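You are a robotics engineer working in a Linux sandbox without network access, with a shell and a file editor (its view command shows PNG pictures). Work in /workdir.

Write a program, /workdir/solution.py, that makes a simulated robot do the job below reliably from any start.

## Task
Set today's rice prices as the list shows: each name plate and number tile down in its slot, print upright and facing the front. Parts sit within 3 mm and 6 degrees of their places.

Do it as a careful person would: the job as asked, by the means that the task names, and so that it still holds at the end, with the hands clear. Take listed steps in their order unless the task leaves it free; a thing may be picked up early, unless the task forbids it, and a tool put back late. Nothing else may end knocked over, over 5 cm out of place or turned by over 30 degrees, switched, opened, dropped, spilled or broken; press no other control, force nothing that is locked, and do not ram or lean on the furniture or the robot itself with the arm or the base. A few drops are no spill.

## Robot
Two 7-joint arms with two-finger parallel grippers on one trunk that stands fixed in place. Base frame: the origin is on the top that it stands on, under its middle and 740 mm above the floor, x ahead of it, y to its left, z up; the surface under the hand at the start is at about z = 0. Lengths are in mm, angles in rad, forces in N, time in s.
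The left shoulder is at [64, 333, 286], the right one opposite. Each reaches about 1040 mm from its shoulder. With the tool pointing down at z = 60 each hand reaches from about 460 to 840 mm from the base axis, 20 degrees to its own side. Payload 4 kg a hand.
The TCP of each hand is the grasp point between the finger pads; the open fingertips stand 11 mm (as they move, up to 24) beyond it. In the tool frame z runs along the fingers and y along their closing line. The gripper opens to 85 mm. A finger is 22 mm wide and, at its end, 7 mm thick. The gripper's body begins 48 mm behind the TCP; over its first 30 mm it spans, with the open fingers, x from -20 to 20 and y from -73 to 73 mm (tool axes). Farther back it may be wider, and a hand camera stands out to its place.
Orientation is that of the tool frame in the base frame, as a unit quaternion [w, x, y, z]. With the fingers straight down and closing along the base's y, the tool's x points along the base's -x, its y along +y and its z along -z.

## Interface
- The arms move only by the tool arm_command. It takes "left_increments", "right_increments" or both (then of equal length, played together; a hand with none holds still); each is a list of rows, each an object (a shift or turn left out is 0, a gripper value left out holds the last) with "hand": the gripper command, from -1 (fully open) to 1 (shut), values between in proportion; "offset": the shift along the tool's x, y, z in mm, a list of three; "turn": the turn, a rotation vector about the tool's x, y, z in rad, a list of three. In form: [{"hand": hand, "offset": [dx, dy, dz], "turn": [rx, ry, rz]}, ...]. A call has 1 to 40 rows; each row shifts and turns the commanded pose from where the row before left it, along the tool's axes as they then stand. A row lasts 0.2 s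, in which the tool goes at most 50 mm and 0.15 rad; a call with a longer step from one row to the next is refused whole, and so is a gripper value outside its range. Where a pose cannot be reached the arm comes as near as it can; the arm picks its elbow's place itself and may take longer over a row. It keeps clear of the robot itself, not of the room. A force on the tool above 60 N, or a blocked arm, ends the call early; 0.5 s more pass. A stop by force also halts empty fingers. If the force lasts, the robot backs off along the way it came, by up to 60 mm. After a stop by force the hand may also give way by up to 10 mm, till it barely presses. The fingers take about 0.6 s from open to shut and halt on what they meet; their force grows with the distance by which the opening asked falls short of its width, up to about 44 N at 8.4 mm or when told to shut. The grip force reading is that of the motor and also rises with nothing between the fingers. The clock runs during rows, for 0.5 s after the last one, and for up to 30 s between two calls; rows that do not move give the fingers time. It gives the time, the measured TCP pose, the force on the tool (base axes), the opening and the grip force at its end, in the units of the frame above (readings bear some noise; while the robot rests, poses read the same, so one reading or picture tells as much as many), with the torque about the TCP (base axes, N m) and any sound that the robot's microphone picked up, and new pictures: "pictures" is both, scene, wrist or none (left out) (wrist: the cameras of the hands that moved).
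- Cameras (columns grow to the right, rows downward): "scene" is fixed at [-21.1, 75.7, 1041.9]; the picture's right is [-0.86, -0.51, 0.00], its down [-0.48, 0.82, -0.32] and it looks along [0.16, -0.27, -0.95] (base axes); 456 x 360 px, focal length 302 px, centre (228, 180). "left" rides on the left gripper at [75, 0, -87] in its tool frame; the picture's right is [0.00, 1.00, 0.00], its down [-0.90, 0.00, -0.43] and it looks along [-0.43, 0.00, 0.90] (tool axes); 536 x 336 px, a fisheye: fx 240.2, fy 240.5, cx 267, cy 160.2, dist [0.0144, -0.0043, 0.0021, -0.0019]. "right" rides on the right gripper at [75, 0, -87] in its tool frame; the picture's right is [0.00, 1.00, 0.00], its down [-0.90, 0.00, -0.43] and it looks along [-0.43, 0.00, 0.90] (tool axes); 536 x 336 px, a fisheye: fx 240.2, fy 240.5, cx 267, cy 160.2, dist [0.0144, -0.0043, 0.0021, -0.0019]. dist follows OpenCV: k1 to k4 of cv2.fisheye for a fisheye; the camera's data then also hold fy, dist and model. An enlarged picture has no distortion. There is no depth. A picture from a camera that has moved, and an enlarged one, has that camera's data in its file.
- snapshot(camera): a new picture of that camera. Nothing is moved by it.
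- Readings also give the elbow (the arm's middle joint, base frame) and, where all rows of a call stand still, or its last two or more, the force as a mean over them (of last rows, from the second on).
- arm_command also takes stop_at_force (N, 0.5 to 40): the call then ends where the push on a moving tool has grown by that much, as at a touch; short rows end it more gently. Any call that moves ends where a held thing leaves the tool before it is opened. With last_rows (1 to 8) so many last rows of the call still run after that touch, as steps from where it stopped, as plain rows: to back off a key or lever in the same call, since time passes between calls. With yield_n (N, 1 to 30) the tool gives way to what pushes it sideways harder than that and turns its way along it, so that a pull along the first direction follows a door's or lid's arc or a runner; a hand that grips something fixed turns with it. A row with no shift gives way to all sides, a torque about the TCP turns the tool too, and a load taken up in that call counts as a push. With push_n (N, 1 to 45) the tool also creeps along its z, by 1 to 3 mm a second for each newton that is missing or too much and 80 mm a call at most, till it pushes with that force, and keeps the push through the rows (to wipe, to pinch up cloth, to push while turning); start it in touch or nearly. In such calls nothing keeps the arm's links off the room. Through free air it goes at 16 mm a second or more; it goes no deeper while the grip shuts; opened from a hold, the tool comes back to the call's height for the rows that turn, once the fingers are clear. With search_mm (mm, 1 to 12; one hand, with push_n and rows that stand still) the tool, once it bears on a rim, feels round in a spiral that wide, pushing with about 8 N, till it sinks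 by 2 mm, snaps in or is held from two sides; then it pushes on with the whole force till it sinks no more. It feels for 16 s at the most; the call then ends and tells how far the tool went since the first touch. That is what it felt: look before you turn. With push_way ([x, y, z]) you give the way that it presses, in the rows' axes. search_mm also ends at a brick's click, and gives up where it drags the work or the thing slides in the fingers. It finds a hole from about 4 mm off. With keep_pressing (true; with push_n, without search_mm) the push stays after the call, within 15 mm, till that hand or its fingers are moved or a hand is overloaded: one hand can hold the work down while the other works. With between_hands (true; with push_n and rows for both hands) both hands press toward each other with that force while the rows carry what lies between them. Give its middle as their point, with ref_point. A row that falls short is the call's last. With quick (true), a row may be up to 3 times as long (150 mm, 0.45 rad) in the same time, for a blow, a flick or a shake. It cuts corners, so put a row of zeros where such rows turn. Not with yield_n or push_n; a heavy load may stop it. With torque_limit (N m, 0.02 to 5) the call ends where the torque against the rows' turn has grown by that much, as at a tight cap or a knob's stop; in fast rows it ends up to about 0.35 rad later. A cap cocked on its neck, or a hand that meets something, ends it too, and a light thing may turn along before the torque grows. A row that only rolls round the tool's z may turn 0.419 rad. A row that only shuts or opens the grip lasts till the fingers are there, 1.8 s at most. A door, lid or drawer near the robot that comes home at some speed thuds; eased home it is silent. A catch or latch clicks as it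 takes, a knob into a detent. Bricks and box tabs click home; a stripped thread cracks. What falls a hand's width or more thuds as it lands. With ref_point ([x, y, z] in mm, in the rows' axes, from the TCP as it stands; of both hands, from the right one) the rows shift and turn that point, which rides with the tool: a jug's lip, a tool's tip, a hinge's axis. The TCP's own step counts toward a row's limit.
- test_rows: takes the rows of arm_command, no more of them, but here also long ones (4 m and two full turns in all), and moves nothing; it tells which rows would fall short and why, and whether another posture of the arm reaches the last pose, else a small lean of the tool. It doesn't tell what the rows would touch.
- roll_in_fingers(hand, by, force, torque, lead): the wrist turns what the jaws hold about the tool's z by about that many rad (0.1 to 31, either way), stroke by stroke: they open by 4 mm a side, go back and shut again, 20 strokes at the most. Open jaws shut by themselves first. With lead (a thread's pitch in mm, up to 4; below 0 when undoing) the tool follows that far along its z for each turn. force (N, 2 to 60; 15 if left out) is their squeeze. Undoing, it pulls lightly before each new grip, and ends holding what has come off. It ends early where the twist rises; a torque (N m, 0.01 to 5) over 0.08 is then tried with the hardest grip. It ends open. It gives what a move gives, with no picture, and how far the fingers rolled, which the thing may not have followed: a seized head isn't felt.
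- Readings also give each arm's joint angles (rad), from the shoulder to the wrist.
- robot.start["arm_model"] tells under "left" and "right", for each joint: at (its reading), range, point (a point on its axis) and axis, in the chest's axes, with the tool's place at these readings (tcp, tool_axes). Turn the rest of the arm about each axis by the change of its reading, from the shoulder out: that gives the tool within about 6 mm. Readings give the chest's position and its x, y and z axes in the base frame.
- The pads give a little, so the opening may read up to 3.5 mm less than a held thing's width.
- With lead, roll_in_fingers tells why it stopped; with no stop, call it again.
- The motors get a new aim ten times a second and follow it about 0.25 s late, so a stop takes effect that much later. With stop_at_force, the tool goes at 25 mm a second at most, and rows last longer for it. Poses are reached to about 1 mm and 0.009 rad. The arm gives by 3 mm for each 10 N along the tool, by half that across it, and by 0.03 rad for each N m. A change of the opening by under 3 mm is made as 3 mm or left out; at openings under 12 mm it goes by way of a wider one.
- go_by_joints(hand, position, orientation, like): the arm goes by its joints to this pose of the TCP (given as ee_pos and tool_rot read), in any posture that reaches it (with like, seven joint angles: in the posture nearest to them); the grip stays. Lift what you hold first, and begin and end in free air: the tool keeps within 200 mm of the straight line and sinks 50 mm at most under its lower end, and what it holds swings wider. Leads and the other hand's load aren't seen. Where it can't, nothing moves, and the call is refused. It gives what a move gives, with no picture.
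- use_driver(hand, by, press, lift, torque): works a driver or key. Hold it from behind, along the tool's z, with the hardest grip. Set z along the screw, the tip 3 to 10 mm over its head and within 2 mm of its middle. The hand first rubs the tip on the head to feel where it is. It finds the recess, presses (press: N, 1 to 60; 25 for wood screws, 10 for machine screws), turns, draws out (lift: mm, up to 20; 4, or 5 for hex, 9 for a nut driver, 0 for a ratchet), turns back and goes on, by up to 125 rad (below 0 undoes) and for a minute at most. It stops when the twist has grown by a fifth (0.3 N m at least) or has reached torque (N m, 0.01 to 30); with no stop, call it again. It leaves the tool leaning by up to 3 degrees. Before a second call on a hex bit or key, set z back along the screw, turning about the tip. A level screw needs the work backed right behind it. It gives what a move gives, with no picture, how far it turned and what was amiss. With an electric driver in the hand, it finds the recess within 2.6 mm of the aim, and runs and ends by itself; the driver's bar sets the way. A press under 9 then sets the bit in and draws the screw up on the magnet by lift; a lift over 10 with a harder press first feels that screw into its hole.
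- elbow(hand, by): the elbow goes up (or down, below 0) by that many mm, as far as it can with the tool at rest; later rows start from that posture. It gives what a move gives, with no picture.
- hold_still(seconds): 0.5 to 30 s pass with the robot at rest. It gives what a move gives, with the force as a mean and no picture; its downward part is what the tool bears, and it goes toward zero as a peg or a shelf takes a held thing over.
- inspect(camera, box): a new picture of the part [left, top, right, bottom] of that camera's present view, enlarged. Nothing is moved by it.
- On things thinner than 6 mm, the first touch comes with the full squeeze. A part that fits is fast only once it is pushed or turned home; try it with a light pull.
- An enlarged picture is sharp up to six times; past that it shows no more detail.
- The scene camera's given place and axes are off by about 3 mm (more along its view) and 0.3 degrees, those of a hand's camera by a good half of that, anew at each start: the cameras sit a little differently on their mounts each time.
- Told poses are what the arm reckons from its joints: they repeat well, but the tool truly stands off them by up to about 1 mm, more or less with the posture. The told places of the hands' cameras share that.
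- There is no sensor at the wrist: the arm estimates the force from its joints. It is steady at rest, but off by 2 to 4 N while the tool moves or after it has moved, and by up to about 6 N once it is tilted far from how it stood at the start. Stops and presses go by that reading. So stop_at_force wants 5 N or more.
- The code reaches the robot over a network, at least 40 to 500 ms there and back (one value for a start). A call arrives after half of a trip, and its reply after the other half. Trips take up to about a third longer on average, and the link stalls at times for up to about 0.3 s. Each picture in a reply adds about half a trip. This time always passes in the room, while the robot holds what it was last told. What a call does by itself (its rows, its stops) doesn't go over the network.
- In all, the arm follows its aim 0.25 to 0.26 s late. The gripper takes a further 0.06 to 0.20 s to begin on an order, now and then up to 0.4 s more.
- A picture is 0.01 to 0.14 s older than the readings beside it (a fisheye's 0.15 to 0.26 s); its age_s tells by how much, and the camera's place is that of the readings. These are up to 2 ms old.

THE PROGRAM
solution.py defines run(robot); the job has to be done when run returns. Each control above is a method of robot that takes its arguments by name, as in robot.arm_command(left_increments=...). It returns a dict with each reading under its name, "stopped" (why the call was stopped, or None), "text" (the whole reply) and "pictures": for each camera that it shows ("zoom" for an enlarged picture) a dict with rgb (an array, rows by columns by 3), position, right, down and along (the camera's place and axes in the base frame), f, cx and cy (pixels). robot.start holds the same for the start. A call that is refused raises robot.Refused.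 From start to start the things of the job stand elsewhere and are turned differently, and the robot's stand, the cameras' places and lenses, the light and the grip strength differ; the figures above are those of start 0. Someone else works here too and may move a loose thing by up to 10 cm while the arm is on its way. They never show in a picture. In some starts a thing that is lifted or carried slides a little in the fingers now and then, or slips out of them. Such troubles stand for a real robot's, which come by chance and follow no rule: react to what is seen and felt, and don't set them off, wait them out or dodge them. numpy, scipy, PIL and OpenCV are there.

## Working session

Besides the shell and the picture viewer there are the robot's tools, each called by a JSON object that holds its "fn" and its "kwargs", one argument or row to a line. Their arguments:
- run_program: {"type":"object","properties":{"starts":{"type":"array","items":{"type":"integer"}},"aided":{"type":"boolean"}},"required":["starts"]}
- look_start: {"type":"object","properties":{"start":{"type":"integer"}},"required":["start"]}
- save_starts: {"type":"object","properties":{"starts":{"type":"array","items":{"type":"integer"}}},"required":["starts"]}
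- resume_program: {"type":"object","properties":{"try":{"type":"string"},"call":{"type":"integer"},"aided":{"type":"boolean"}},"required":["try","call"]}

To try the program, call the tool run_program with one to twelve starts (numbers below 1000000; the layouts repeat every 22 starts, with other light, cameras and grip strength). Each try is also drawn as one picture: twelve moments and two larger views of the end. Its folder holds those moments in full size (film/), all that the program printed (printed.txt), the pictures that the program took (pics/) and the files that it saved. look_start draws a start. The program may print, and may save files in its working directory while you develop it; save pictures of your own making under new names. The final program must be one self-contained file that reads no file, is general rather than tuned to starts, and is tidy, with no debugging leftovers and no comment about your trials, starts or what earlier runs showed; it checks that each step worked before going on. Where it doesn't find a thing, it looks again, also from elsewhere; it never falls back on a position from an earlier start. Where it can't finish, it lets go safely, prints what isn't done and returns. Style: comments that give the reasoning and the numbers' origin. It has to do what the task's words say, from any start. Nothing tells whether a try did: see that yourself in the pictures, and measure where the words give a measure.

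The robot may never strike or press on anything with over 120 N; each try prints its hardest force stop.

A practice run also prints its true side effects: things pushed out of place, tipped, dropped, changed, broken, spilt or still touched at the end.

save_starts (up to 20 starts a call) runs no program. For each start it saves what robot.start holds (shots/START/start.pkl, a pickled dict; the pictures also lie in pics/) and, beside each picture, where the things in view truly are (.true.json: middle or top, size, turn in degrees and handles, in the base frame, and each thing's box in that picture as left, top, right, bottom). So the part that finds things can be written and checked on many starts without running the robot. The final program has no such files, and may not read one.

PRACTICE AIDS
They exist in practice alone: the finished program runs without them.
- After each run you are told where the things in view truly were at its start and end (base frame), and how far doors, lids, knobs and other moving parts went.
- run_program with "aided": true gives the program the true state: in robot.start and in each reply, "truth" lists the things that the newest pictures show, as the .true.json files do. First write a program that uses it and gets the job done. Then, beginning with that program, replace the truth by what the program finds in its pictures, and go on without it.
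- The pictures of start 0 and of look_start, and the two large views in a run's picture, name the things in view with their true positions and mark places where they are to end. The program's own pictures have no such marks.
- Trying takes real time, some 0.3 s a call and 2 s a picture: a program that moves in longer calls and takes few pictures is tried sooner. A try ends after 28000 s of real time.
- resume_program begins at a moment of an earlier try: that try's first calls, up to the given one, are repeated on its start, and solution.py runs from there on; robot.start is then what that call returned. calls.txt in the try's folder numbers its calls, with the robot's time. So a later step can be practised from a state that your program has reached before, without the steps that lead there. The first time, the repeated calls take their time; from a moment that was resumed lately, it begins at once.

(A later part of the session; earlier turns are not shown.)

```bash
cd /workdir && cat src/f_body.py src/g_grips.py src/h_world.py
```

```text
# ---------------------------------------------------------------------------- the robot's controls
def other_hand(hand):
    return HANDS[1 - HANDS.index(hand)]


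class Body:
    """The robot's moves and cameras, and its newest readings."""

    def __init__(self, robot):
        self.robot, self.reading = robot, dict(robot.start)
        self.arms = {hand: Arm(hand, robot.start) for hand in HANDS}
        pictures = robot.start["pictures"]
        self.mount, self.cast = dict.fromkeys(pictures, np.eye(4)), dict.fromkeys(pictures, 0.0)
        self.cast = {camera: colour_cast(self.picture(camera, data)) for camera, data in pictures.items()}
        self.lens = {hand: Picture(pictures[hand]) for hand in HANDS}
        self.eye = {hand: inverse(self.tool(hand)) @ self.lens[hand].told for hand in HANDS}

    def call(self, control, **arguments):
        try:
            reply = getattr(self.robot, control)(**arguments)
        except self.robot.Refused as refusal:
            raise NoWay(str(refusal)) from refusal
        self.reading.update(reply)
        return reply

    def tool(self, hand):
        turn = Rotation.from_quat(np.roll(self.reading[f"{hand}_tool_rot"], -1))
        return pose(self.reading[f"{hand}_ee_pos"], turn.as_rotvec())

    def down(self, hand):
        """The way down, in the tool's axes."""
        return (-self.tool(hand)[2, :3]).tolist()

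    def joints(self, hand):
        return np.array(self.reading[f"{hand}_joint angles"], float)

    def opening(self, hand):
        return min(self.reading[f"{hand}_gripper_width"], WIDE)

    def arm_balls(self, hand, joints, tool_balls):
        middles, radii = self.arms[hand].balls(joints[None], tool_balls)
        return np.r_[np.c_[middles[0], radii], self.arms[hand].column]

    def rows(self, hand, rows, **options):
        return self.call("arm_command", **{f"{hand}_increments": rows}, **options)["stopped"]

    def glide(self, hand, *targets, speed=100.0, rest=0, **options):
        """Go straight from pose to pose, then stand for rest rows. Returns why it stopped, or None."""
        rows, now = [], self.tool(hand)
        for target in targets:
            shift, turn = target[:3, 3] - now[:3, 3], turn_of(inverse(now) @ target)
            count = int(max(np.linalg.norm(shift) / (0.2 * speed), np.linalg.norm(turn) / 0.1)) + 1
            for k in range(count):
                axes = (now @ pose(turn=turn * k / count))[:3, :3]
                rows.append({"offset": (shift @ axes / count).tolist(), "turn": (turn / count).tolist()})
            now = target
        rows += [{}] * rest
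        for first in range(0, len(rows), 40):
            stopped = self.rows(hand, rows[first:first + 40], **options)
            if stopped:
                return stopped
        return None

    def reach(self, hand, *targets, within=4.0):
        """Glide through free air, and make good what the arm misses the last pose by."""
        for _ in range(3):
            stopped = self.glide(hand, *targets, rest=1)
            if stopped:
                raise Trouble(f"the {hand} hand was {stopped}")
            targets = targets[-1:]
            distance, angle = gap(self.tool(hand), targets[0])
            if distance + 50 * angle < within:    # a piece's foot is about 50 from the TCP
                return
        if distance + 50 * angle > within + 1.5:
            raise Trouble(f"the {hand} hand stays {distance:.1f} mm and {angle:.3f} rad off its aim")

    def feel(self, hand, target):
        """Go slowly to the target or till a touch; returns how far short the tool is. 10 N is twice
        the force reading's drift and half of what it takes to slide a piece in the fingers."""
        self.glide(hand, target, speed=20, stop_at_force=10)
        return gap(self.tool(hand), target)[0]

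    def set_opening(self, hand, width):
        if abs(self.opening(hand) - width) > 3:
            self.rows(hand, [{"hand": 1 - 2 * width / WIDE}, {}])

    def swing(self, hand, joints):
        """One move by the joints; returns why it stopped, or None. The control wants the tool near the
        straight line (200 aside, 50 below), so a move that bulges by half of that is made in halves.
        So is one that it refuses, down to steps of 0.1 rad."""
        arm, begin = self.arms[hand], self.joints(hand)
        track = arm.chain(np.linspace(begin, joints, 13))[1][:, :3, 3]
        bulge = np.linalg.norm(track - np.linspace(track[0], track[-1], 13), axis=1).max()
        if bulge < 100 and track[:, 2].min() > track[[0, -1], 2].min() - 25:
            target = arm.tool_at(joints)
            quaternion = np.roll(Rotation.from_matrix(target[:3, :3]).as_quat(), 1)
            try:
                return self.call("go_by_joints", hand=hand, position=target[:3, 3].tolist(),
                                 orientation=quaternion.tolist(), like=joints.tolist())["stopped"]
            except NoWay as refusal:
                if np.abs(joints - begin).max() < 0.1:
                    return f"refused: {refusal}"
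        return self.swing(hand, (begin + joints) / 2) or self.swing(hand, joints)

    def picture(self, camera, data):
        """The picture with the robot's shape, less the camera's own housing. The balls fit loosely
        in places, so they are taken 8 larger."""
        boxes = [box for hand in HANDS for box in placed(self.tool(hand), hand_boxes(self.opening(hand)))
                 if outside(np.array(data["position"]), [box]) > 10]
        balls = np.concatenate([MAST_BALLS] + [self.arm_balls(hand, self.joints(hand), WRIST_BALLS) for hand in HANDS])
        return Picture(data, self.mount[camera], self.cast[camera], boxes, balls + (0, 0, 0, 8))

    def snapshot(self, camera):
        return self.picture(camera, self.call("snapshot", camera=camera)["pictures"][camera])

    def zoom(self, hand, points):
        """An enlarged picture of these points. It is a flat projection, which stretches badly
        beyond about 45 degrees (190 px) from the lens's axis, so the box stays within that."""
        lens = self.lens[hand]
        low, high = np.maximum(lens.centre - 190, 0), np.minimum(lens.centre + 190, lens.size)
        pixels = np.clip(lens.project(points, self.tool(hand) @ self.eye[hand] @ self.mount[hand]), low, high)
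        middle = (pixels.min(0) + pixels.max(0)) / 2
        half = np.maximum(pixels.max(0) - middle + 4, 45)    # 45 makes it six times as large
        box = np.r_[np.maximum(middle - half, 0), np.minimum(middle + half, lens.size)].astype(int).tolist()
        return self.picture(hand, self.call("inspect", camera=hand, box=box)["pictures"]["zoom"])


# ---------------------------------------------------------------------------- grips
# A grip is the tool's pose in the piece's frame.
PAD = 37.0    # the pads' length; they are 22 wide
# How much wider than the piece the fingers come and go: as much as the next row allows, or where room
# is short, twice the 2 mm by which a place may be off on each side.
ROOMY, TIGHT = 14.0, 8.0


def pinched(kind, grip):
    """The piece's size between the fingers."""
    return SIZE[kind][np.abs(grip[:3, 1]).argmax()]


def gape(kind, grip):
    return pinched(kind, grip) + ROOMY


@functools.cache
def hand_shell(opening):
    """Points on the hand, close enough together that no piece fits between them."""
    return shell(hand_boxes(opening), THICK - 0.5)


def hand_gap(tool, opening, boxes, backs):
    """The least distance of the hand from the boxes, with the hand drawn back by each of backs."""
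    points = apply(tool, np.concatenate([hand_shell(opening) - back * UP for back in backs]))
    near = [box for box in boxes if outside(points[::40], [box]).min() < 40]    # a rough sieve, for speed
    return outside(points, near).min()


@functools.cache
def grips(kind):
    """All ways to pinch a piece, as (cost, grip), the firmest first."""
    size, axes, found = SIZE[kind], np.eye(3), []

    def add(cost, point, closing, way, beyond):
        """The fingers point along way and end so far beyond the point."""
        grip = pose_of_axes(point + (beyond - fingertip(size @ closing)) * way, np.cross(closing, way), closing, way)
        if hand_gap(grip, gape(kind, grip), [piece_box(np.eye(4), kind)], [0]) > 3:
            found.extend((cost, flip @ grip) for flip in FLIPS)

    # By the faces, from the top or from an end. With the pads' middle 14 under the top, the fingertips
    # stay 11 above the socket. A shallow grip serves where there is no room for that.
    for edge, along in ((2, 0), (0, 2)):
        spare = size[along] / 2 - 14
        for offset, depth, tilt in itertools.product((0, -spare, spare), (14, -2), np.radians(np.arange(-60, 61, 10))):
            way = np.sin(tilt) * axes[along] - np.cos(tilt) * axes[edge]
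            cost = 0.3 * (edge == 0) + abs(offset) / 20 + 2.5 * (depth < 0) + tilt ** 2
            if depth > 0 or abs(tilt) < 0.6:
                add(cost, (size[edge] / 2 - depth) * axes[edge] + offset * axes[along], axes[1], way, PAD / 2)
    # By the edges, from a face or, leaning more, from an end. On a piece that lies flat the fingertips'
    # lower corner stops 1 above the table.
    for across, along in [(2, 0)] + ([(0, 2)] if size[0] < WIDE else []):
        spare = size[along] / 2 - 14
        for offset, tilt in itertools.product((0, -spare, spare), np.radians(np.arange(-90, 91, 15))):
            way = np.sin(tilt) * axes[along] + np.cos(tilt) * axes[1]
            add(3 + abs(offset) / 40, offset * axes[along], axes[across], way, 12)
            if abs(tilt) < 0.8:
                beyond = (THICK / 2 - 1 - 11 * abs(np.sin(tilt))) / np.cos(tilt)
                add(3.5 + abs(offset) / 40 + 3 * abs(tilt), offset * axes[along], axes[across], way, beyond)
    return sorted(found, key=lambda option: option[0])


def makeshift_grips(kind, frame, chance):
    """Random grips from above, as (cost, grip), for a piece in a tight place. The pads' tips lie somewhere
    on the sides to be pinched; 70 square mm of a pad, a strip 3 mm deep, is the least that may hold."""
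    half, found = SIZE[kind] / 2, []
    pad = grid(np.arange(-10, 11, 2), [0], 0.5 - np.arange(1, PAD + 1))    # from the tip's middle; 2 square mm each
    for closing in np.eye(3)[half < WIDE / 2]:
        down = -frame[2, :3] + chance.normal(size=(400, 3)) * chance.random((400, 1)) * 0.6
        for way, tip in zip(unit(down * (1 - closing)), chance.uniform(-half, half, (400, 3)) * (1 - closing)):
            side = closing * chance.choice((-1, 1))
            grip = pose_of_axes(tip, np.cross(side, way), side, way)
            touching = [point for point in apply(grip, pad) if np.all(np.abs(point) < half)]
            if 2 * len(touching) > 70:
                cost = 3 + 300 / len(touching) + np.linalg.norm(np.mean(touching, axis=0)) / 30
                found.append((cost, backed(grip, fingertip(2 * half @ closing))))
    return [(cost, grip) for cost, grip in found
            if hand_gap(grip, pinched(kind, grip) + TIGHT, [piece_box(np.eye(4), kind)], [0]) > 2]


def hands_gap(kind, one, other):
    """How near two hands come while each, open, comes to or leaves the piece that the other holds."""
    return min(hand_gap(moving, gape(kind, moving), placed(holding, hand_boxes(pinched(kind, holding))), (0, 20, 50))
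               for moving, holding in ((one, other), (other, one)))


# ---------------------------------------------------------------------------- what stands where
AIM = pose(turn=(-np.radians(12), 0, 0))    # the fingers fill a picture's lower part, so a target belongs above its middle


class Piece:
    """A plate or tile. It is in a socket, or in a hand, or else at frame: exactly, or if lost, roughly."""

    def __init__(self, kind, socket):
        self.kind, self.home, self.socket = kind, socket, socket
        self.hand = self.grip = self.frame = None
        self.lost = self.shaky = False               # shaky: the grip has to be measured
        self.against = np.array([0.0, 99, 99, 99])   # the evidence against each of the FLIPS
        self.tone = self.density = None
        self.failed = []                             # tool poses in which it could not be taken

    def __str__(self):
        return f"{self.kind} from seat {self.home[1] + 1}"

    def rest(self, frame, socket=None, lost=False):
        self.frame, self.socket, self.lost = frame, socket, lost
        self.hand, self.grip, self.shaky = None, None, False

    def doubt(self, frame, grip):
        """It could not be taken in this pose with this grip, so it has to be looked at again."""
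        self.failed.append(frame @ grip)
        if self.hand:
            self.shaky = True
        else:
            self.rest(frame, lost=True)

    def likely_flips(self):
        """Those that no more than five rows of print speak against, beyond the best."""
        return [flip for flip, against in zip(FLIPS, self.against) if against <= self.against.min() + 5]

    def learn(self, against):
        """Add evidence on the print, and turn the piece's frame to the best of the FLIPS."""
        best = (self.against + against).argmin()
        self.against = (self.against + against)[np.arange(4) ^ best]    # the half turns combine like bits
        if self.hand:
            self.grip = FLIPS[best] @ self.grip
        else:
            self.frame = self.frame @ FLIPS[best]


class World(Body):
    """The places of all things, and how the arms get about among them."""

    def __init__(self, robot):
        super().__init__(robot)
        self.frames, self.chance = {}, np.random.default_rng(0)
        self.pieces = [Piece(kind, socket) for socket, (kind, _) in SOCKETS.items() if socket[0] != "board"]
        self.parked, self.blocked = set(), {hand: [] for hand in HANDS}

    def call(self, control, **arguments):
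        """Every reply is checked for a piece that has left the fingers, which then close in on nothing."""
        reply = super().call(control, **arguments)
        for piece in self.pieces:
            if piece.hand and "left the tool" in (reply["stopped"] or ""):
                super().call("hold_still", seconds=1.0)
                piece.shaky = True
            if piece.hand and not self.holds(piece.hand, piece.kind, piece.grip):
                piece.rest(self.where(piece), lost=True)
                raise Trouble("it slipped out of the fingers")
            if piece.hand and "left the tool" in (reply["stopped"] or ""):
                raise Trouble("it slid in the fingers")
        return reply

    def holds(self, hand, kind, grip):
        return -4 < self.opening(hand) - pinched(kind, grip) < 4    # the pads give by up to 3.5

    def seat(self, socket):
        return self.frames[socket[0]] @ SOCKETS[socket][1]

    def where(self, piece):
        if piece.hand:
            return self.tool(piece.hand) @ inverse(piece.grip)
        return self.seat(piece.socket) if piece.socket else piece.frame

    def thing(self, owner):
        filled = [piece.socket[1] for piece in self.pieces if piece.socket and piece.socket[0] == owner]
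        if owner in BASES:
            return holder_thing(owner, filled)
        return board_thing(filled) if owner == "board" else list_thing()

    def others(self, but):
        """The pieces whose places are known, but for this one or those that this owner has."""
        return [piece for piece in self.pieces if piece is not but and not piece.lost
                and (not piece.socket or piece.socket[0] in self.frames.keys() - {but})]

    def boxes(self, but=None):
        bodies = [box for owner, frame in self.frames.items() if owner != but for box in placed(frame, BODIES[owner])]
        return bodies + [piece_box(self.where(piece), piece.kind) for piece in self.others(but)]

    def held(self, hand):
        return next((piece for piece in self.pieces if piece.hand == hand), None)

    def load(self, hand):
        """Balls in the tool frame that cover the fingers and what they hold."""
        balls, piece = finger_balls(self.opening(hand)), self.held(hand)
        if not piece:
            return balls
        half = SIZE[piece.kind] / 2 - 10
        middles = grid(np.linspace(-half[0], half[0], int(half[0] / 10) + 1), [0], (-half[2], half[2]))
        return np.r_[balls, np.c_[apply(inverse(piece.grip), middles), np.full(len(middles), 14)]]

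    def bounds(self):
        """The corners of the space to work in. Walls may stand beyond the table, so the arms stay
        near where they began and near the things, and go no farther ahead than the list."""
        ys = [self.arms[hand].shoulder[1] + side * 170 for hand in HANDS for side in (1, -1)]
        ys += [self.robot.start[f"{hand}_ee_pos"][1] + side * 120 for hand in HANDS for side in (1, -1)]
        ys += [self.frames[kind][1, 3] + side * 340 for kind in BASES if kind in self.frames for side in (1, -1)]
        ys += [piece.frame[1, 3] + side * 110 for piece in self.pieces if piece.frame is not None for side in (1, -1)]
        return np.array([(-300, min(ys)), (self.frames["list"][0, 3] + 100 if "list" in self.frames else 700, max(ys))])

    def room(self, hand, other_joints=None, close=False):
        """The room that this arm has, with the other arm where it is or in the given posture. close
        leaves out the other hand, which the caller checks by its exact shape."""
        other = other_hand(hand)
        balls = self.arm_balls(other, self.joints(other) if other_joints is None else other_joints,
                               WRIST_BALLS if close else np.r_[HAND_BALLS, self.load(other)])
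        boxes = self.boxes(but=self.held(hand) or self.held(other))
        if "list" not in self.frames:    # the list, 345 high, may then be anywhere ahead
            boxes.append(block(pose((700, 0, 0)), (960, 3000, 345)))
        return Room(self.arms[hand], boxes, np.r_[balls, MAST_BALLS], self.bounds(), self.blocked[hand])

    def travel(self, hand, joints):
        """Go to a posture by a free way. An arm that meets something notes the place and goes back."""
        self.parked.discard(hand)
        for before, node in itertools.pairwise(self.room(hand).way(self.joints(hand), joints, self.load(hand))):
            stopped = self.swing(hand, node)
            if stopped:
                self.blocked[hand].append(self.joints(hand))
                self.swing(hand, before)
                raise Trouble(f"the {hand} arm was {stopped}")
        self.call("hold_still", seconds=0.5)    # a picture may be 0.26 s older than its readings

    def best_posture(self, hand, choices, room):
        """Of the choices (cost, tool pose), the posture that is free, easy and near, as (cost, posture)."""
        arm, best = self.arms[hand], (np.inf, None)
        for cost, tool in sorted(choices, key=lambda choice: choice[0]):
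            joints = arm.postures(tool) if cost < best[0] else []
            if len(joints):
                free = room.clearance(joints, self.load(hand))
                costs = cost + arm.strain(joints) + 0.3 * np.abs(joints - self.joints(hand)).max(1)
                costs += np.where(free > 25, 30 / np.maximum(free, 25), np.inf)
                if costs.min() < best[0]:
                    best = (costs.min(), joints[costs.argmin()])
        return best

    def park_posture(self, hand):
        """High up and out to the arm's own side, where the other arm never has to go."""
        if hand in self.parked:
            return self.joints(hand)
        at = self.arms[hand].shoulder + (250, 280 if hand == "left" else -280, 130)
        at[1] = np.clip(at[1], *(self.bounds()[:, 1] + (130, -130)))
        choices = [(back / 40, pose(at - (back, 0, 0), (0, 0, roll)) @ pose(turn=(0, np.pi, 0)))
                   for back in (0, 80) for roll in np.arange(8) * np.pi / 4]
        room = Room(self.arms[hand], self.boxes(but=self.held(hand)), MAST_BALLS, self.bounds(), self.blocked[hand])
        joints = self.best_posture(hand, choices, room)[1]
        return self.joints(hand) if joints is None else joints

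    def park(self, hand):
        if hand not in self.parked:
            self.travel(hand, self.park_posture(hand))
            self.parked.add(hand)

    def go(self, hand, joints):
        """Travel with the other arm parked. If this arm is in that one's way, it makes room first."""
        try:
            self.park(other_hand(hand))
        except NoWay:
            self.park(hand)
            self.park(other_hand(hand))
        self.travel(hand, joints)

    def planning_room(self, hand):
        return self.room(hand, self.park_posture(other_hand(hand)))

    def camera_poses(self, hand, target, way, distance, rolls):
        """Tool poses from which the camera looks at the target along way; rolls are the bearings of the
        picture's right, in degrees."""
        rights = [direction(roll, 0) for roll in rolls]
        rights = [unit(right - (right @ way) * way) for right in rights if abs(right @ way) < 0.9]
        return [pose_of_axes(target - distance * way, right, np.cross(way, right), way) @ AIM @ inverse(self.eye[hand])
                for right in rights]

    def views(self, target, distance, ways, hands=HANDS, rolls=range(0, 360, 45), apart=20):
        """Bring a camera to look at the target, again and again, and yield its hand each time. ways are
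        (cost, direction); each view is so many degrees apart from those before it."""
        while True:
            options = []
            for hand in hands:
                choices = [(cost, tool) for cost, way in ways
                           for tool in self.camera_poses(hand, target, way, distance, rolls)]
                cost, joints = self.best_posture(hand, choices, self.planning_room(hand))
                options.append((cost + (hand in self.parked), hand, joints))
            _, hand, joints = min(options, key=lambda option: option[0])
            if joints is None:
                return
            used = unit(target - (self.arms[hand].tool_at(joints) @ self.eye[hand])[:3, 3])
            ways = [(cost, way) for cost, way in ways if way @ used < np.cos(np.radians(apart))]
            try:
                self.go(hand, joints)
            except NoWay:
                continue
            yield hand
```

```bash
cd /workdir && cat src/i_plan.py src/z_dev.py exp/drops.py
```

```text
# ---------------------------------------------------------------------------- planning
LIFT = 80.0    # a piece lifted by this has its foot 24 above its neighbours' tops


def waiting(tool):
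    """The tool drawn back along its fingers and LIFT higher. The camera's axis crosses the tool's
    70 ahead of the TCP, so from here it sees the place well."""
    far = backed(tool, LIFT / max(-tool[2, 2], 0.6))
    return raised(far, tool[2, 3] + LIFT - far[2, 3])


class Choice:
    """A way to do a step: with this hand and grip, from this waiting posture, at this socket if any,
    and with so much play between fingers and piece."""

    def __init__(self, cost=np.inf, hand=None, grip=None, posture=None, socket=None, play=ROOMY):
        self.cost, self.hand, self.grip, self.posture, self.socket, self.play = cost, hand, grip, posture, socket, play

    def __bool__(self):
        return self.hand is not None


class Planner:
    """The ways to bring one piece to one socket, with all else standing as it does now."""

    def __init__(self, world, piece, goal):
        self.world, self.piece, self.kind, self.goal = world, piece, piece.kind, goal
        self.boxes = world.boxes(but=piece)
        self.rooms = {hand: world.planning_room(hand) for hand in HANDS}
        self.known = {}

    def access(self, hand, frame, grip, play=ROOMY):
        """The waiting postures from which the hand can work on the piece in this pose, and their costs."""
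        key, shut = (hand, (frame @ grip).tobytes()), pinched(self.kind, grip)
            self.known[key] = self.find_access(hand, frame @ grip, shut, shut + play)

    def find_access(self, hand, tool, shut, wide, rises=(0, 25, 60)):
        arm, room, nothing = self.world.arms[hand], self.rooms[hand], (np.zeros((0, 7)), np.zeros(0))
        # The hand comes from above, since unknown things may stand beside it.
        if tool[2, 2] > -0.4 or apply(tool, hand_shell(shut))[:, 2].min() < 0:
            return nothing
        down = arm.postures(tool)
        if not len(down):
            return nothing
        costs, free, good = arm.strain(down), room.clearance(down), np.ones(len(down), bool)
        for target in (raised(tool, LIFT), waiting(tool)):
            joints, there = arm.follow(down, target)
            good &= there & (arm.margin(joints) > 0.03) & (np.abs(joints - down).max(1) < 0.9)
            costs, free = np.maximum(costs, arm.strain(joints)), np.minimum(free, room.clearance(joints))
        good &= free > 4
        if not good.any():
            return nothing
        spare = hand_gap(tool, wide, self.boxes, (0, 12, 35, 70))
        if spare < 0.3 or min(hand_gap(raised(tool, up), shut, self.boxes, [0]) for up in rises) < 0:
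            return nothing
        return joints[good], costs[good] + 12 / free[good] + 3 * ramp(spare, 5, 0) + 4 * (1 + tool[2, 2])

    def at_socket(self, hand, socket, grip):
        return self.access(hand, self.world.seat(socket), grip)

    def is_free(self, socket):
        """Nothing is in the socket or lies across it."""
        way_in = shell([piece_box(raised(self.world.seat(socket), SOCKET + 2), self.kind)], THICK - 0.5)
        return outside(way_in, self.boxes).min() > 0

    def setting_grips(self):
        """The grips with which the piece can stand upright under the hand."""
        return [(cost, grip) for cost, grip in grips(self.kind) if grip[2, 2] < -0.4 and grip[2, 3] > 0]

    def direct(self, frame, socket):
        """The cheapest way to take the piece from this pose and set it into the socket."""
        best = Choice()
        for (cost, grip), hand in itertools.product(self.setting_grips(), HANDS):
            cost += 0.6 * (hand in self.world.parked) + self.failures(frame @ grip)
            if cost + 0.8 > best.cost:    # no posture costs less than 0.4
                continue
            takes, take_costs = self.access(hand, frame, grip)
            puts, put_costs = self.at_socket(hand, socket, grip) if len(takes) else (takes, None)
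            if len(puts):
                costs = cost + take_costs + (put_costs + 0.7 * np.abs(takes[:, None] - puts).max(2)).min(1)
                if costs.min() < best.cost:
                    best = Choice(costs.min(), hand, grip, takes[costs.argmin()])
        return best

    def failures(self, tool):
        return sum(4 for failed in self.piece.failed if close_to(failed, tool, 12, 0.3))

    def free_sockets(self):
        """The piece's home first, then the others of its kind from near to far."""
        sockets = [socket for socket, (kind, _) in SOCKETS.items() if kind == self.kind and self.is_free(socket)]
        return sorted(sockets, key=lambda socket: (socket != self.piece.home) *
                      gap(self.world.seat(socket), self.world.seat(self.goal))[0])

    def relays(self):
        """The free sockets from which a fresh grip can take the piece to the goal, with that step's cost."""
        steps = {socket: self.direct(self.world.seat(socket), self.goal) for socket in self.free_sockets()
                 if socket != self.goal}
        return {socket: steps[socket].cost for socket in sorted(steps, key=lambda s: steps[s].cost) if steps[socket]}

    def outlet(self, hand, grip):
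        return self.setting(hand, grip, [self.goal]) or self.setting(hand, grip, self.relays)

    def setting(self, hand, grip, sockets):
        """The way into the first of the sockets that this hand gets to with this grip."""
        for socket in sockets if grip[2, 3] > 0 else ():
            postures, costs = self.at_socket(hand, socket, grip)
            if len(costs) and self.is_free(socket):
                costs = costs + 0.7 * np.abs(postures - self.world.joints(hand)).max(1)
                return Choice(costs.min(), hand, grip, postures[costs.argmin()], socket)
        return Choice()

    def receiving(self, giver, grip):
        """The grips with which the other hand can take the piece from this one, and then set it down."""
        hand = other_hand(giver)
        for sockets in ([self.goal], self.relays):
            for _, other in self.setting_grips():
                if pinched(self.kind, other) == THICK and self.setting(hand, other, sockets) \
                        and hands_gap(self.kind, grip, other) > 4:
                    yield other

    def taking(self):
        """How to pick the piece up: for the goal, for a relay by another socket, or else in any way from
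        which it gets there. The last ways cost 8 more, as they take several steps."""
        frame, best = self.world.where(self.piece), Choice()
        if len(self.piece.likely_flips()) == 1:
            best = self.direct(frame, self.goal)
            for socket, rest in self.relays.items() if best.cost > 8 else ():
                relayed = self.direct(frame, socket)
                relayed.cost += rest + 2
                best = min(best, relayed, key=lambda option: option.cost)
        if best.cost > 12:
            best = self.indirect(frame, grips(self.kind), ROOMY, best)
        if best.cost > 18:
            best = self.indirect(frame, makeshift_grips(self.kind, frame, self.world.chance), TIGHT, best)
        return best

    def indirect(self, frame, offered, play, best):
        """The cheapest of the offered grips, if it beats best, from which the piece gets to a socket or into
        the other hand, whichever way round its print turns out to be."""
        options = []
        for (cost, grip), hand in itertools.product(offered, HANDS):
            postures, costs = self.access(hand, frame, grip, play)
            if len(costs):
                cost += 8 + costs.min() + self.failures(frame @ grip)
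                options.append(Choice(cost, hand, grip, postures[costs.argmin()], play=play))
        for option in sorted(options, key=lambda option: option.cost)[:25]:
            held = [flip @ option.grip for flip in self.piece.likely_flips()]
            if option.cost < best.cost and all(self.outlet(option.hand, grip) or any(
                    True for _ in self.receiving(option.hand, grip)) for grip in held):
                return option
        return best

    def shifts(self, frame):
        """Level shifts, the best first, along which the piece at most rubs on things and which gain it room.
        With 50 all round any grip fits."""
        posts = [block(pose((*arm.column[0, :2], 0)), (170, 170, 300)) for arm in self.world.arms.values()]
        posts.append(block(pose(), (170, 170, 300)))    # the hand needs more room at the arms' and the mast's feet
        box = piece_box(frame, self.kind)
        core, outline = shell(grown([box], -2.5), 7), shell([box], 15)
        rubbing = min(outside(core, self.boxes).min() - 0.5, 0)
        low, high = self.world.bounds()

        def room(shift):
            return np.minimum(outside(outline + shift, self.boxes + posts), 50).mean()

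        gains = []
        for bearing in range(0, 360, 10):
            for length in range(5, 181, 5):
                shift = length * direction(bearing, 0)
                x, y = (frame[:3, 3] + shift)[:2]
                if outside(core + shift, self.boxes).min() < rubbing or not (60 < x < high[0] and low[1] + 90 < y < high[1] - 90):
                    break
                if length % 30 == 0:
                    gains.append((room(shift) - room(0) - length / 25, shift))
        return [shift for gain, shift in sorted(gains, key=lambda option: -option[0]) if gain > 2]

    def dragging(self):
        """How the shut fingertips can press on top of the piece and drag it: a choice and a shift."""
        frame, chance = self.world.where(self.piece), self.world.chance
        points, normals, _ = skin(self.kind, 7)
        normals = unit(normals) @ frame[:3, :3].T
        tops = np.flatnonzero(normals[:, 2] > 0.65)
        options = []
        for top in chance.choice(tops, 600) if len(tops) else ():
            if len(options) >= 60:
                break
            lean, point = chance.normal(size=3) * (0.45, 0.45, 0), points[top] * np.where(SIZE[self.kind] > THICK, 0.6, 1)
            tool = pose(apply(frame, point), lean) @ pose(turn=(0, 0, chance.uniform(0, 2 * np.pi))) @ pose(turn=(0, np.pi, 0))
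            corner = np.abs(normals[top] @ tool[:3, :2]) @ (11, 7)    # the tips' lowest corner is what touches
            tool = pose(corner * normals[top]) @ backed(tool, fingertip(0))
            for hand in HANDS:
                postures, costs = self.find_access(hand, tool, 0, 0, rises=[0])
                if len(costs):
                    cost = costs.min() + np.linalg.norm(point) / 8
                    options.append(Choice(cost, hand, inverse(frame) @ tool, postures[costs.argmin()]))
        options.sort(key=lambda option: option.cost)
        for shift, option in itertools.product(self.shifts(frame)[:80], options[:15]):
            arm, joints = self.world.arms[option.hand], option.posture[None]
            track = [pose(part * shift) @ frame @ option.grip for part in np.linspace(0, 1, 10)]
            for tool in track + [waiting(track[-1])]:
                joints, there = arm.follow(joints, tool)
                if not (there[0] and arm.margin(joints)[0] > 0.03 and self.rooms[option.hand].clearance(joints)[0] > 4
                        and hand_gap(tool, 0, self.boxes, (0, 30)) > 1):
                    break
            else:
                return option, shift
        raise NoWay("no grip gets at it, and it cannot be dragged out")

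    def meeting(self, tool, back):
        """Postures in which the hand that holds the piece offers it, and the other hand waits so far back
        from this pose in the piece's frame. Each arm comes from its own side."""
        world, giver = self.world, self.piece.hand
        taker, tools = other_hand(giver), {giver: self.piece.grip, other_hand(giver): tool}
        wrists = unit(np.array([backed(tools[hand], 200)[:3, 3] for hand in HANDS]))
        leftward = unit(wrists[0] - wrists[1])
        inward = unit(np.cross(leftward, np.cross(leftward, wrists.sum(0) + 1e-3)))
        own = pose_of_axes((0, 0, 0), inward, leftward, np.cross(inward, leftward))
        # The lower and the nearer the middle, the better; a piece that slips then has less far to fall.
        places = grid((330, 260, 400), (0, -110, 110), (250, 330, 420), (60, 90, 25, -10), (0, -30, 30))
        prices = np.abs(places - places[0]) @ (1 / 200, 1 / 300, 1 / 200, 1 / 100, 1 / 100)
        best = (np.inf, None, None)
        for price, (*at, dip, bearing) in sorted(zip(prices, places.tolist())):
            if price + 3 > best[0]:    # two postures hardly cost less than 3
                break
            frame = pose(at, (0, 0, np.radians(bearing))) @ pose(turn=(0, np.radians(dip), 0)) @ inverse(own)
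            if not len(world.arms[taker].postures(frame @ tool)):
                continue
            cost, offer = world.best_posture(giver, [(price, frame @ tools[giver])], self.rooms[giver])
            if cost > best[0] or offer is None:
                continue
            arm, near = world.arms[taker], world.arms[taker].postures(frame @ tool)
            far, there = arm.follow(near, backed(frame @ tool, back))
            free = np.minimum(world.room(taker, offer, close=True).clearance(near, world.load(taker)),
                              world.room(taker, offer).clearance(far, world.load(taker)) + 10)
            good = there & (arm.margin(far) > 0.05) & (np.abs(far - near).max(1) < 0.9) & (free > 20)
            costs = np.where(good, cost + np.maximum(arm.strain(near), arm.strain(far)) + 30 / np.maximum(free, 20), np.inf)
            if costs.min() < best[0]:
                best = (costs.min(), offer, far[costs.argmin()])
        return best[1:]


import pickle, time, traceback, sys, io, copy, os, json
np.set_printoptions(suppress=True, precision=2, linewidth=200)
def _xy(F): return np.array([F[0,3],F[1,3],F[2,3],np.degrees(yaw_of(F))])
def _d(A,B):
    D=inverse(A)@B; return f"{D[:3,3].round(1)} {np.degrees(turn_of(D)).round(1)}"
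LIMIT=2500
class DevJob(Job):
    def __init__(self, robot):
        self.log=[]; self.truth={}; self.extra={}; self.ncalls=0; self.stage=''
        super().__init__(robot)
    def call(self, control, **a):
        self.ncalls+=1
        if self.reading['clock']>LIMIT: raise RuntimeError('time limit')
        try: return super().call(control, **a)
        except Trouble as e: self.note(f'   CALL {control}: {e}'); raise
        finally:
            r=self.reading
            txt=[l for l in r['text'].split('\n') if not l.startswith(('left_','right_','chest','clock','taken')) and 'joints allow' not in l and 'f, cx and cy' not in l]
            if (r['stopped'] or txt) and a.get('stop_at_force') is None: print('   reply',control,r['stopped'],txt)
    def picture(self, camera, data):
        p=super().picture(camera,data)
        self.log.append(dict(camera=camera,data={k:(cv2.imencode('.webp',v,[cv2.IMWRITE_WEBP_QUALITY,101])[1] if k=='rgb' else v) for k,v in data.items()},mounts=dict(self.mount),cast=dict(self.cast),frames=dict(self.frames),
            pieces=[{k:copy.copy(v) for k,v in q.__dict__.items() if k!='density'} for q in self.pieces],truth=self.reading.get('truth'),stage=self.stage,call=self.ncalls,parked=set(self.parked),
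            reading={k:v for k,v in self.reading.items() if k not in('pictures','truth','text','arm_model')}))
        return p
    def note(self, text): print(f"[{self.reading['clock']:.0f}s c{self.ncalls} p{len(self.log)-1}] {text}")
    def near(self,point):
        T=[t for t in self.reading.get('truth') or [] if 'rice plate' in t['name'] or 'tile' in t['name']]
        return min(T,key=lambda t:np.linalg.norm(np.array(t['centre'])-point)) if T else None
    def versus(self,F):
        t=self.near(F[:3,3])
        return f"| true {t['name']} {apply(inverse(F),t['centre']).round(1)} tilt {t['tilt']}/{np.degrees(np.arccos(np.clip(F[2,2],-1,1))):.0f}" if t else ''
    def survey(self):
        self.stage='survey'; super().survey()
        self.note(f"survey {[(k,_xy(F)) for k,F in self.frames.items()]} match {[p.home[1] for p in self.wanted]} gaps {np.array([tone_gap(p.tone,c) for p,c in zip(self.wanted,self.cells)])}")
        self.note(f"mounts {[_d(np.eye(4),self.mount[h]) for h in HANDS]}")
        self.learnt=dict(cells=self.cells,wanted=[self.pieces.index(p) for p in self.wanted],usual=self.usual,density=[p.density for p in self.pieces],lookouts=self.lookouts,nalbum=len(self.log))
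    def measure(self,hand,socket):
        self.stage='measure'; before=self.frames[socket[0]]; p=super().measure(hand,socket); o=socket[0]
        self.note(f"measure {socket} moved {_d(before,self.frames[o])} support {self.thing(o).polish([p],self.frames[o],(.1,.1,.1,0,0,0),self.boxes(but=o))[1]:.2f}"); return p
    def shows_top(self,picture,piece):
        tone=top_tone(picture,piece.kind,self.where(piece))
        self.note(f"  top {None if tone is None else round(float(tone_gap(shades(piece.tone),tone).min()),2)} {self.versus(self.where(piece))}"); return super().shows_top(picture,piece)
    def feel(self,hand,target):
        short=super().feel(hand,target); self.note(f"  feel short {short:.1f} {_d(target,self.tool(hand))} f {self.reading[hand+'_ft_force']} {self.reading['stopped']}"); return short
    def insert(self,hand,seated):
        ok=super().insert(hand,seated); self.note(f"  insert {ok} at {(self.tool(hand)-seated)[:3,3]}"); return ok
    def take(self,piece,c):
        self.note(f"--- take {piece} {c.hand} cost {c.cost:.1f} grip at {c.grip[:3,3].round()} way {c.grip[:3,2]} closing {c.grip[:3,1]}"); super().take(piece,c)
    def put(self,piece,c):
        self.note(f"put {c.socket} {c.hand}"); super().put(piece,c)
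    def fit(self,piece,clues,frame,freedom):
        r=super().fit(piece,clues,frame,freedom)
        if self.stage not in('locate','gauge'): self.note(f"  fit {r[1]:.2f} {_d(self.where(piece),r[0])} {self.versus(r[0])}")
        return r
    def search(self,piece):
        self.stage='search'; self.note(f"SEARCH from {piece.frame[:3,3]}"); super().search(piece)
    def best_pose(self,piece,pictures,place):
        F,sure=super().best_pose(piece,pictures,place); self.note(f"  best_pose near {place} n {len(pictures)}: {sure:.2f} at {F[:3,3]} up {F[2,:3]} {self.versus(F)}"); return F,sure
    def locate(self,piece,place):
        self.stage='locate'; ok=super().locate(piece,place); self.stage='search'
        if ok: self.note(f"LOCATED {piece.socket} against {piece.against} {self.versus(self.where(piece))}")
        return ok
    def gauge(self,piece,hands):
        self.stage='gauge'; g=piece.grip; ok=super().gauge(piece,hands); self.note(f"  gauged {ok} {hands} {_d(inverse(g),inverse(piece.grip))} against {piece.against} {self.versus(self.where(piece))}"); return ok
    def drag(self,piece,c,shift):
        self.note(f"DRAG {c.hand} by {shift} way {(self.where(piece)@c.grip)[:3,2]} {self.versus(self.where(piece))}"); super().drag(piece,c,shift)
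    def lay_down(self,piece): self.note('LAY DOWN'); super().lay_down(piece)
    def put_down(self,piece): self.note('PUT DOWN'); super().put_down(piece)
    def show(self,piece,planner): self.note('SHOW'); super().show(piece,planner)
    def hand_over(self,piece,planner): self.note('HAND OVER'); super().hand_over(piece,planner)
    def check(self): self.stage='check'; self.note('check'); super().check()
    def is_there(self,hand,piece): self.stage='there'; return super().is_there(hand,piece)
    def advance(self,piece,goal):
        if getattr(self,'learnt',None) and 'states' in self.learnt: pass
        try: return super().advance(piece,goal)
        except Trouble as e: self.note(f"TROUBLE {piece}: {e}"); raise
Test=DevJob
#TEST

def run(robot):
    OLD=sys.stdout; BUF=sys.stdout=io.StringIO()
    job=Test(robot); t0=time.process_time()
    try: job.work(); job.finish()
    except Exception: traceback.print_exc(file=sys.stdout)
    print('END undone',[g[1] for _,g in job.undone()],'cpu',round(time.process_time()-t0),'clock',job.reading['clock'])
    [pickle.dump(job.log[k:k+100],open(f'log{k//100 or str()}.pkl','wb')) for k in range(0,len(job.log),100)]; pickle.dump(getattr(job,'learnt',None),open('learnt.pkl','wb'))
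    out=BUF.getvalue(); open('out.txt','w').write(out); sys.stdout=OLD
    print('\n'.join(l[:160] for l in out.split('\n') if any(k in l for k in ('TROUBLE','Trouble','Error','END','not seen','looking again','TEST'))))
class Drops(DevJob):
    """opens the fingers at a random point of the carry for some pieces; falsifies the holders' places once"""
    def survey(self):
        super().survey()
        self.rng=np.random.default_rng(int(abs(self.frames['tile'][0,3])*10)); self.todo={self.wanted[k] for k in self.rng.choice(12,4,replace=False)}
        self.fake={self.wanted[3]:1,self.wanted[4]:1}
    def take(self,piece,c):
        super().take(piece,c)
    def place(self,piece,goal):
        if self.fake.pop(piece,0) and piece.socket and FAKE:
            o=piece.socket[0]; d=direction(self.rng.uniform(0,360),0)*self.rng.uniform(20,100); self.note(f'TEST fake {o} by {d}')
            self.frames[o]=self.frames[o]@flat_pose(d[0],d[1],self.rng.normal()*0.15)
        super().place(piece,goal)
    def put(self,piece,c):
        if piece in self.todo:
            self.todo.remove(piece); part=np.clip(self.rng.uniform(-0.1,1.1),0,1); h=c.hand
            self.park(other_hand(h))
            W=self.room(h).way(self.joints(h),c.posture,self.load(h)); x=part*(len(W)-1); k=min(int(x),len(W)-2)
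            for q in W[1:k+1]+[W[k]+(W[k+1]-W[k])*(x-k)]:
                if np.abs(q-self.joints(h)).max()>0.02: self.swing(h,q)
            self.note(f'TEST drop {piece} at {self.where(piece)[:3,3]} part {part:.2f}')
            self.set_opening(h,16)
        super().put(piece,c)
Test=Drops; FAKE=True
```

```bash
cd /workdir && cat src/j_survey.py
```

```text
# ---------------------------------------------------------------------------- surveying and searching
WAYS = [direction(0, 90)] + [direction(bearing, dip) for bearing in range(0, 360, 30) for dip in (75, 62, 50, 35)]
FROM_ABOVE = [(5 * (1 + way[2]), way) for way in WAYS if way[2] < -0.7]
# Where to look for each thing: about this x, within so many mm of it and degrees of facing the robot.
AREAS = {"list": (580, 180, 30), "board": (320, 220, 36), "tile": (320, 260, 54), "plate": (320, 260, 54)}
NAMES = {"list": "list", "board": "board", "tile": "tile holder", "plate": "plate holder"}
# A chance likeness is marked under 0.25; a thing that is there 0.4 to 0.8, and a piece 0.5 or more in good light.
FAINT, FOUND, PLAIN = 0.26, 0.33, 0.36


def first(count, items):
    return itertools.islice(items, count)


def is_seated(frame, seat):
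    """A socket's play keeps a piece that is down in it within the task's 3 mm and 6 degrees. One that is
    caught on the rim is at least 6 too high and 0.12 rad aslant. The limits lie in between, and beyond
    what a picture errs by (2.5 mm, 0.04 rad)."""
    return close_to(frame, seat, 4.5, 0.085)


class Surveyor(World):
    """Finds the things, reads the list, and searches for lost pieces."""

    def __init__(self, robot):
        super().__init__(robot)
        self.lookouts, self.overview, self.album = {}, [], []    # postures and pictures from before the work
        self.cells, self.wanted, self.usual, self.first_scenery = [], [], [], None

    def survey(self):
        for hand in HANDS:    # up and back is away from the list, which leans the other way
            tool = self.tool(hand)
            tool[0, 3], tool[2, 3] = min(tool[0, 3], 310), 410
            self.glide(hand, tool, speed=200, rest=2)
        self.lookouts = {hand: self.joints(hand) for hand in HANDS}
        self.overview = [self.snapshot(camera) for camera in ("scene",) + HANDS]
        self.frames, self.parked, self.album = {}, set(), list(self.overview)
        for owner, (x, depth, yaw_span) in AREAS.items():
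            self.find(owner, self.album, flat_pose(x, 0, -np.pi / 2), (depth, 800), yaw_span)
        for hand in HANDS:
            self.calibrate(hand)
        self.read_list()
        for kind in BASES:
            self.read_holder(kind)
        self.match()
        self.learn_scenery()

    def from_above(self, places):
        """For each place (x, y) a picture from high above it, and the scene camera's of that moment."""
        for x, y in places:
            for hand in first(1, self.views(np.array([x, y, 0]), 500, FROM_ABOVE)):
                yield [self.snapshot(hand), self.snapshot("scene")]

    def find(self, owner, pictures, middle, extent, yaw_span):
        """Find a thing within extent of the pose middle. While in doubt, add pictures from elsewhere."""
        more = self.from_above(middle[:2, 3] + grid((-0.3, 0.3), (0, -0.55, 0.55)) * extent)
        while True:
            frame, sure = self.thing(owner).find(pictures, middle, extent, yaw_span, self.boxes(but=owner))
            added = [] if sure > PLAIN else next(more, [])
            if not added:
                break
            pictures += added
        if sure < FAINT:
            raise Trouble(f"the {NAMES[owner]} is not to be seen")
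        self.frames[owner] = frame

    def find_again(self, owner, hand):
        """A thing may have been moved by 100 and turned."""
        self.find(owner, [self.snapshot(hand), self.snapshot("scene")], self.frames[owner], (130, 130), 45)

    def close_up(self, hand, points):
        self.album.append(self.zoom(hand, points))
        return self.album[-1]

    def calibrate(self, hand):
        """A camera sits a few mm off its told place, more than the slots' lead-in. Views of the board
        with the hand turned three ways tell the camera's place from the board's."""
        board, start = self.thing("board"), self.frames["board"]
        rims, sightings = shell(placed(start, RIM_BOXES), 50), []
        for roll in (0, 90, 180):
            for _ in first(2, self.views(rims.mean(0), 270, FROM_ABOVE, [hand], (roll - 22, roll, roll + 22))):
                picture = self.close_up(hand, rims)
                frame, _ = board.settle([picture], start, 12)
                frame, support = board.polish([picture], frame, (3, 3, 3, 0.01, 0.01, 0.01))
                if support > 0.45:
                    sightings += board.sight([picture], frame, 3.0, ())
                    sightings[-1].lock(frame, 0.6)
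                    break
        if len(sightings) < 2:
            raise Trouble(f"the {hand} camera does not make out the board")
        # Expected sizes: the board stands level on the table; the mount's errors are as the manual says.
        scale = np.array([10, 10, 0.5, 0.0005, 0.0005, 0.05, 1.8, 1.8, 1.8, 0.003, 0.003, 0.003])

        def poses(change):
            return nudged(start, (change * scale)[:6]), nudged(np.eye(4), (change * scale)[6:])

        def misfit(change, firm):    # the edges of one view share that view's pose error, so they count less
            frame, mount = poses(change)
            return np.concatenate([0.3 * seen.misfit(frame, seen.picture.told @ mount, firm)
                                   for seen in sightings] + [change])

        rough = least_squares(misfit, np.zeros(12), args=(True,)).x
        self.frames["board"], self.mount[hand] = poses(least_squares(misfit, rough, args=(False,)).x)

    def front_ways(self, owner, dips):
        """Ways to look at a thing: best squarely at its front, at the first dip."""
        facing = np.degrees(yaw_of(self.frames[owner])) + 90
        return [(abs(aside) / 25 + abs(dip - dips[0]) / 20, direction(facing + aside, dip))
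                for aside in (0, -25, 25, -50, 50, -75, 75) for dip in dips]

    def read_list(self):
        """Each cell's tone, from the margins beside its print."""
        sheet = list_thing()
        margins = np.array([on_sheet(grid((left + 4, left + 7, right - 7, right - 4), np.linspace(low + 4, top - 4, 15)))
                            for left, right, low, top in CELLS])
        middle = apply(self.frames["list"], margins.mean((0, 1)))
        for hand in first(4, self.views(middle, 430, self.front_ways("list", (40, 30, 55)), rolls=(-90, 90))):
            picture = self.close_up(hand, apply(self.frames["list"], on_sheet(grid((-150, 215), (-5, 280)))))
            frame, _ = sheet.settle([picture], self.frames["list"], 12)
            frame, support = sheet.polish([picture], frame, (3, 3, 3, 0.02, 0.01, 0.02))
            seen = [points[picture.sees(points)] for points in apply(frame, margins)]
            if support > 0.55 and min(map(len, seen)) >= 20:
                self.cells = [np.median(picture.tone_at(points), axis=0) for points in seen]
                return
            self.find_again("list", hand)
        raise Trouble("the list cannot be read")

    def read_holder(self, kind):
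        holder, pieces = self.thing(kind), [piece for piece in self.pieces if piece.kind == kind]
        for _ in range(2):
            middle = apply(self.frames[kind], 38 * UP)
            for hand in first(2, self.views(middle, 290, self.front_ways(kind, (60, 72, 85)))):
                picture = self.close_up(hand, shell(placed(self.frames[kind], holder.boxes), 100))
                frame, support = holder.settle([picture], self.frames[kind], 12, self.boxes(but=kind))
                found = [top_tone(picture, kind, frame @ SOCKETS[piece.socket][1]) for piece in pieces]
                if support > 0.5 and all(tone is not None for tone in found):
                    self.frames[kind] = frame
                    for piece, tone in zip(pieces, found):
                        piece.tone = tone
                    return
                self.find_again(kind, hand)
        raise Trouble(f"the pieces in the {NAMES[kind]} cannot be made out")

    def match(self):
        """Give each cell its own piece. A piece's tone lies within about 0.12 of its cell's."""
        gaps = np.array([[tone_gap(piece.tone, cell) + 100 * (piece.kind != kind) for piece in self.pieces]
                         for cell, (kind, _) in zip(self.cells, SLOTS)])
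        slots, chosen = linear_sum_assignment(gaps ** 2)
        if gaps[slots, chosen].max() > 0.33:
            raise Trouble("the pieces' colours do not match the list")
        self.wanted = [self.pieces[number] for number in chosen]
        for piece in self.pieces:
            paints = [piece.tone] + [cell for cell, wanted in zip(self.cells, self.wanted) if wanted is piece]
            piece.density = tone_density(np.concatenate([shades(tone) for tone in paints]), (1, 2, 2.4))

    def scenery(self, but=None):
        """What pictures should show but for this piece, as groups of boxes and their tone densities."""
        groups = [placed(self.frames[owner], boxes) for owner, boxes in (
            ("list", grown(LIST_BOXES[:1], 3)), ("list", grown(LIST_BOXES[1:], 2)), ("board", STEP_BOXES),
            ("board", grown(RIM_BOXES, 1)), ("plate", BODIES["plate"]), ("tile", BODIES["tile"]))]
        pieces = self.others(but)
        return (groups + [[piece_box(self.where(piece), piece.kind)] for piece in pieces],
                self.usual + [piece.density for piece in pieces])

    def learn_scenery(self):
        """The tones of the table with its clutter, and of the six groups that are not pieces."""
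        groups, _ = self.scenery()
        labels = np.concatenate([picture.render(groups)[1].ravel() for picture in self.album])
        seen = np.concatenate([picture.tones().reshape(-1, 3) for picture in self.album])
        self.usual = [tone_density(seen[labels == label], (1.5, 0.8, 0.8)) for label in range(7)]
        self.usual[1] += sum(piece.density for piece in self.wanted)    # the sheet shows the pieces' likenesses
        self.first_scenery = self.scenery()

    # ------------------------------------------------------------------------ loose pieces
    def clues(self, piece, pictures, scenery=None):
        return [Clue(picture, *(scenery or self.scenery(piece)), piece.density) for picture in pictures]

    def leads(self, piece):
        """Places at which a lost piece may be: where the overview has changed to its colour, where it
        was last, and what shows from above all round that. It may fly and bounce some 300 far."""
        last = piece.frame[:3, 3]
        places = grid(np.arange(-450, 450, 7) + last[0], np.arange(-450, 450, 7) + last[1], np.arange(4, 140, 7))
        places = places[(places[:, 0] > 0) & (places[:, 0] < self.bounds()[1, 0])]
        weights = 1 / (1 + (np.linalg.norm(places - last, axis=1) / 500) ** 2)
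        before = np.maximum(agreement(self.clues(piece, self.overview, self.first_scenery), places), 0)

        def changes(pictures):
            return peaks(places, (agreement(self.clues(piece, pictures), places) - before) * weights, 2)

        for hand in sorted(HANDS, key=lambda hand: hand in self.parked):
            with contextlib.suppress(NoWay):
                self.travel(hand, self.lookouts[hand])
        pictures = [self.snapshot(camera) for camera in ("scene",) + HANDS]
        for kind in BASES:    # it may also have gone with its holder; from this far, 8 mm is still in doubt
            frame, sure = self.thing(kind).find(pictures, self.frames[kind], (130, 130), 45, self.boxes(but=kind))
            if sure > PLAIN and not close_to(frame, self.frames[kind], 8, 0.06):
                self.frames[kind] = frame
        yield from changes(pictures)
        yield last * (1, 1, 0.4)
        for added in self.from_above(last[:2] + [(0, 0), (60, -200), (60, 200), (-130, 0), (150, 0)]):
            pictures += added
            yield from changes(pictures)
            yield from changes(added)

    def search(self, piece):
        for hand in HANDS:
            self.set_opening(hand, WIDE)
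        tried = []
        for place in self.leads(piece):
            if all(np.linalg.norm((place - old)[:2]) > 45 for old in tried):
                tried.append(place)
                if self.locate(piece, place):
                    return
        raise Hopeless("it is lost and not to be seen")

    def fit(self, piece, clues, frame, freedom):
        """The pose near frame at which the piece's edges fit, and a mark from 0 to 1 for how well
        its edges and its colour are seen there. Of several views, two have to show the colour."""
        model, pictures = piece_model(piece.kind), [clue.picture for clue in clues]
        for _ in range(2):
            frame, support = model.polish(pictures, frame, freedom, self.boxes(but=piece))
        covers = np.array([cover([clue], piece.kind, frame[None, :3, 3], frame[None, :3, :3], 4) for clue in clues])
        shares = np.sort(covers[:, 0, 0] / np.maximum(covers[:, 1, 0], SIZE[piece.kind][0] * THICK))
        return frame, support * np.sqrt(max(shares[-2:].min(), 0))

    def best_pose(self, piece, pictures, place):
        """The pose near place that fits these pictures best, and its mark."""
        clues, boxes = self.clues(piece, pictures), self.boxes(but=piece)

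        def loose(guess):    # one that would reach into the table or another thing is marked down
            frame, sure = self.fit(piece, clues, guess, (3, 3, 3, 0.1, 0.1, 0.1))
            core = shell(grown([piece_box(frame, piece.kind)], -2), 10)
            sunk = ((core[:, 2] < 0) | (outside(core, boxes) < 0)).mean()
            return frame, sure * (1 - 0.5 * ramp(sunk, 0.05, 0.4))

        def best(results):
            return max(results, key=lambda result: result[1])

        seats = [self.seat(socket) for socket, (kind, _) in SOCKETS.items() if kind == piece.kind]
        seats = [seat for seat in seats if outside(seat[:3, 3], boxes) > 0 and gap(seat, pose(place))[0] < 130]
        places = place * (1, 1, 0) + grid(np.arange(-90, 91, 4), np.arange(-90, 91, 4), np.arange(3, 150, 4))
        found = best([(pose(place), 0)] + [self.fit(piece, clues, seat, (1.5, 1, 1, 0.01, 0.01, 0.01)) for seat in seats]
                     + [loose(guess) for spot in peaks(places, agreement(clues, places), 3)
                        for guess in lying(clues, piece.kind, spot)])
        # A shadow's edge may have been taken for the piece's own, so poses close by get their chance.
        for _ in range(3 if found[1] > FOUND / 2 else 0):
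            shakes = self.chance.normal(size=(10, 6)) * (3, 3, 3, 0.05, 0.05, 0.05)
            found = best([found] + [loose(nudged(found[0], shake)) for shake in shakes])
        return found

    def locate(self, piece, place):
        """Look closely at a place from three sides; tells whether the piece is there."""
        boxes = [box for box in self.boxes(but=piece) if outside(place + 12 * UP, [box]) > 0]
        ways = [(2 * self.chance.random() + 8 * abs(way[2] + 0.88)
                 + 4 * any(crossing(box, place + 12 * UP, -way) < np.inf for box in boxes), way) for way in WAYS]
        around = place + grid((-90, 90), (-90, 90), (-10, 30))
        pictures = [self.zoom(hand, around) for hand in first(3, self.views(place, 260, ways, apart=40))]
        frame, sure = self.best_pose(piece, pictures, place)
        if sure < FOUND or len(pictures) < 2:
            return False
        corners = shell([piece_box(frame, piece.kind)], 100)
        if corners[:, 2].max() < THICK + 3 and abs(frame[2, 1]) > 0.995:    # flat on the table, then exactly so
            x, y = unit(frame[:3, 0] * (1, 1, 0)), np.sign(frame[2, 1]) * UP
            frame = pose_of_axes((*frame[:2, 3], THICK / 2), x, y, np.cross(x, y))
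        piece.rest(frame)
        self.read_print(piece, pictures)
        for socket, (kind, _) in SOCKETS.items():
            if kind == piece.kind and len(piece.likely_flips()) == 1 and is_seated(piece.frame, self.seat(socket)):
                piece.rest(None, socket)
                break
        return True

    def read_print(self, piece, pictures):
        """Which way round a loose piece is: from these pictures, or else from a look at each face."""
        piece.against = np.zeros(4)
        for picture in pictures:
            piece.learn(against_flips(picture, piece.kind, piece.frame, self.boxes(but=piece)))
        for normal in (piece.frame[:3, 1], -piece.frame[:3, 1]):
            if len(piece.likely_flips()) > 1 and abs(normal[2]) < 0.95:
                ways = [(4 * (1 + way @ normal), way) for way in WAYS if way @ normal < -0.4]
                for hand in first(1, self.views(piece.frame[:3, 3], 230, ways)):
                    picture = self.zoom(hand, shell([piece_box(piece.frame, piece.kind)], 100))
                    piece.learn(against_flips(picture, piece.kind, piece.frame, self.boxes(but=piece)))
```

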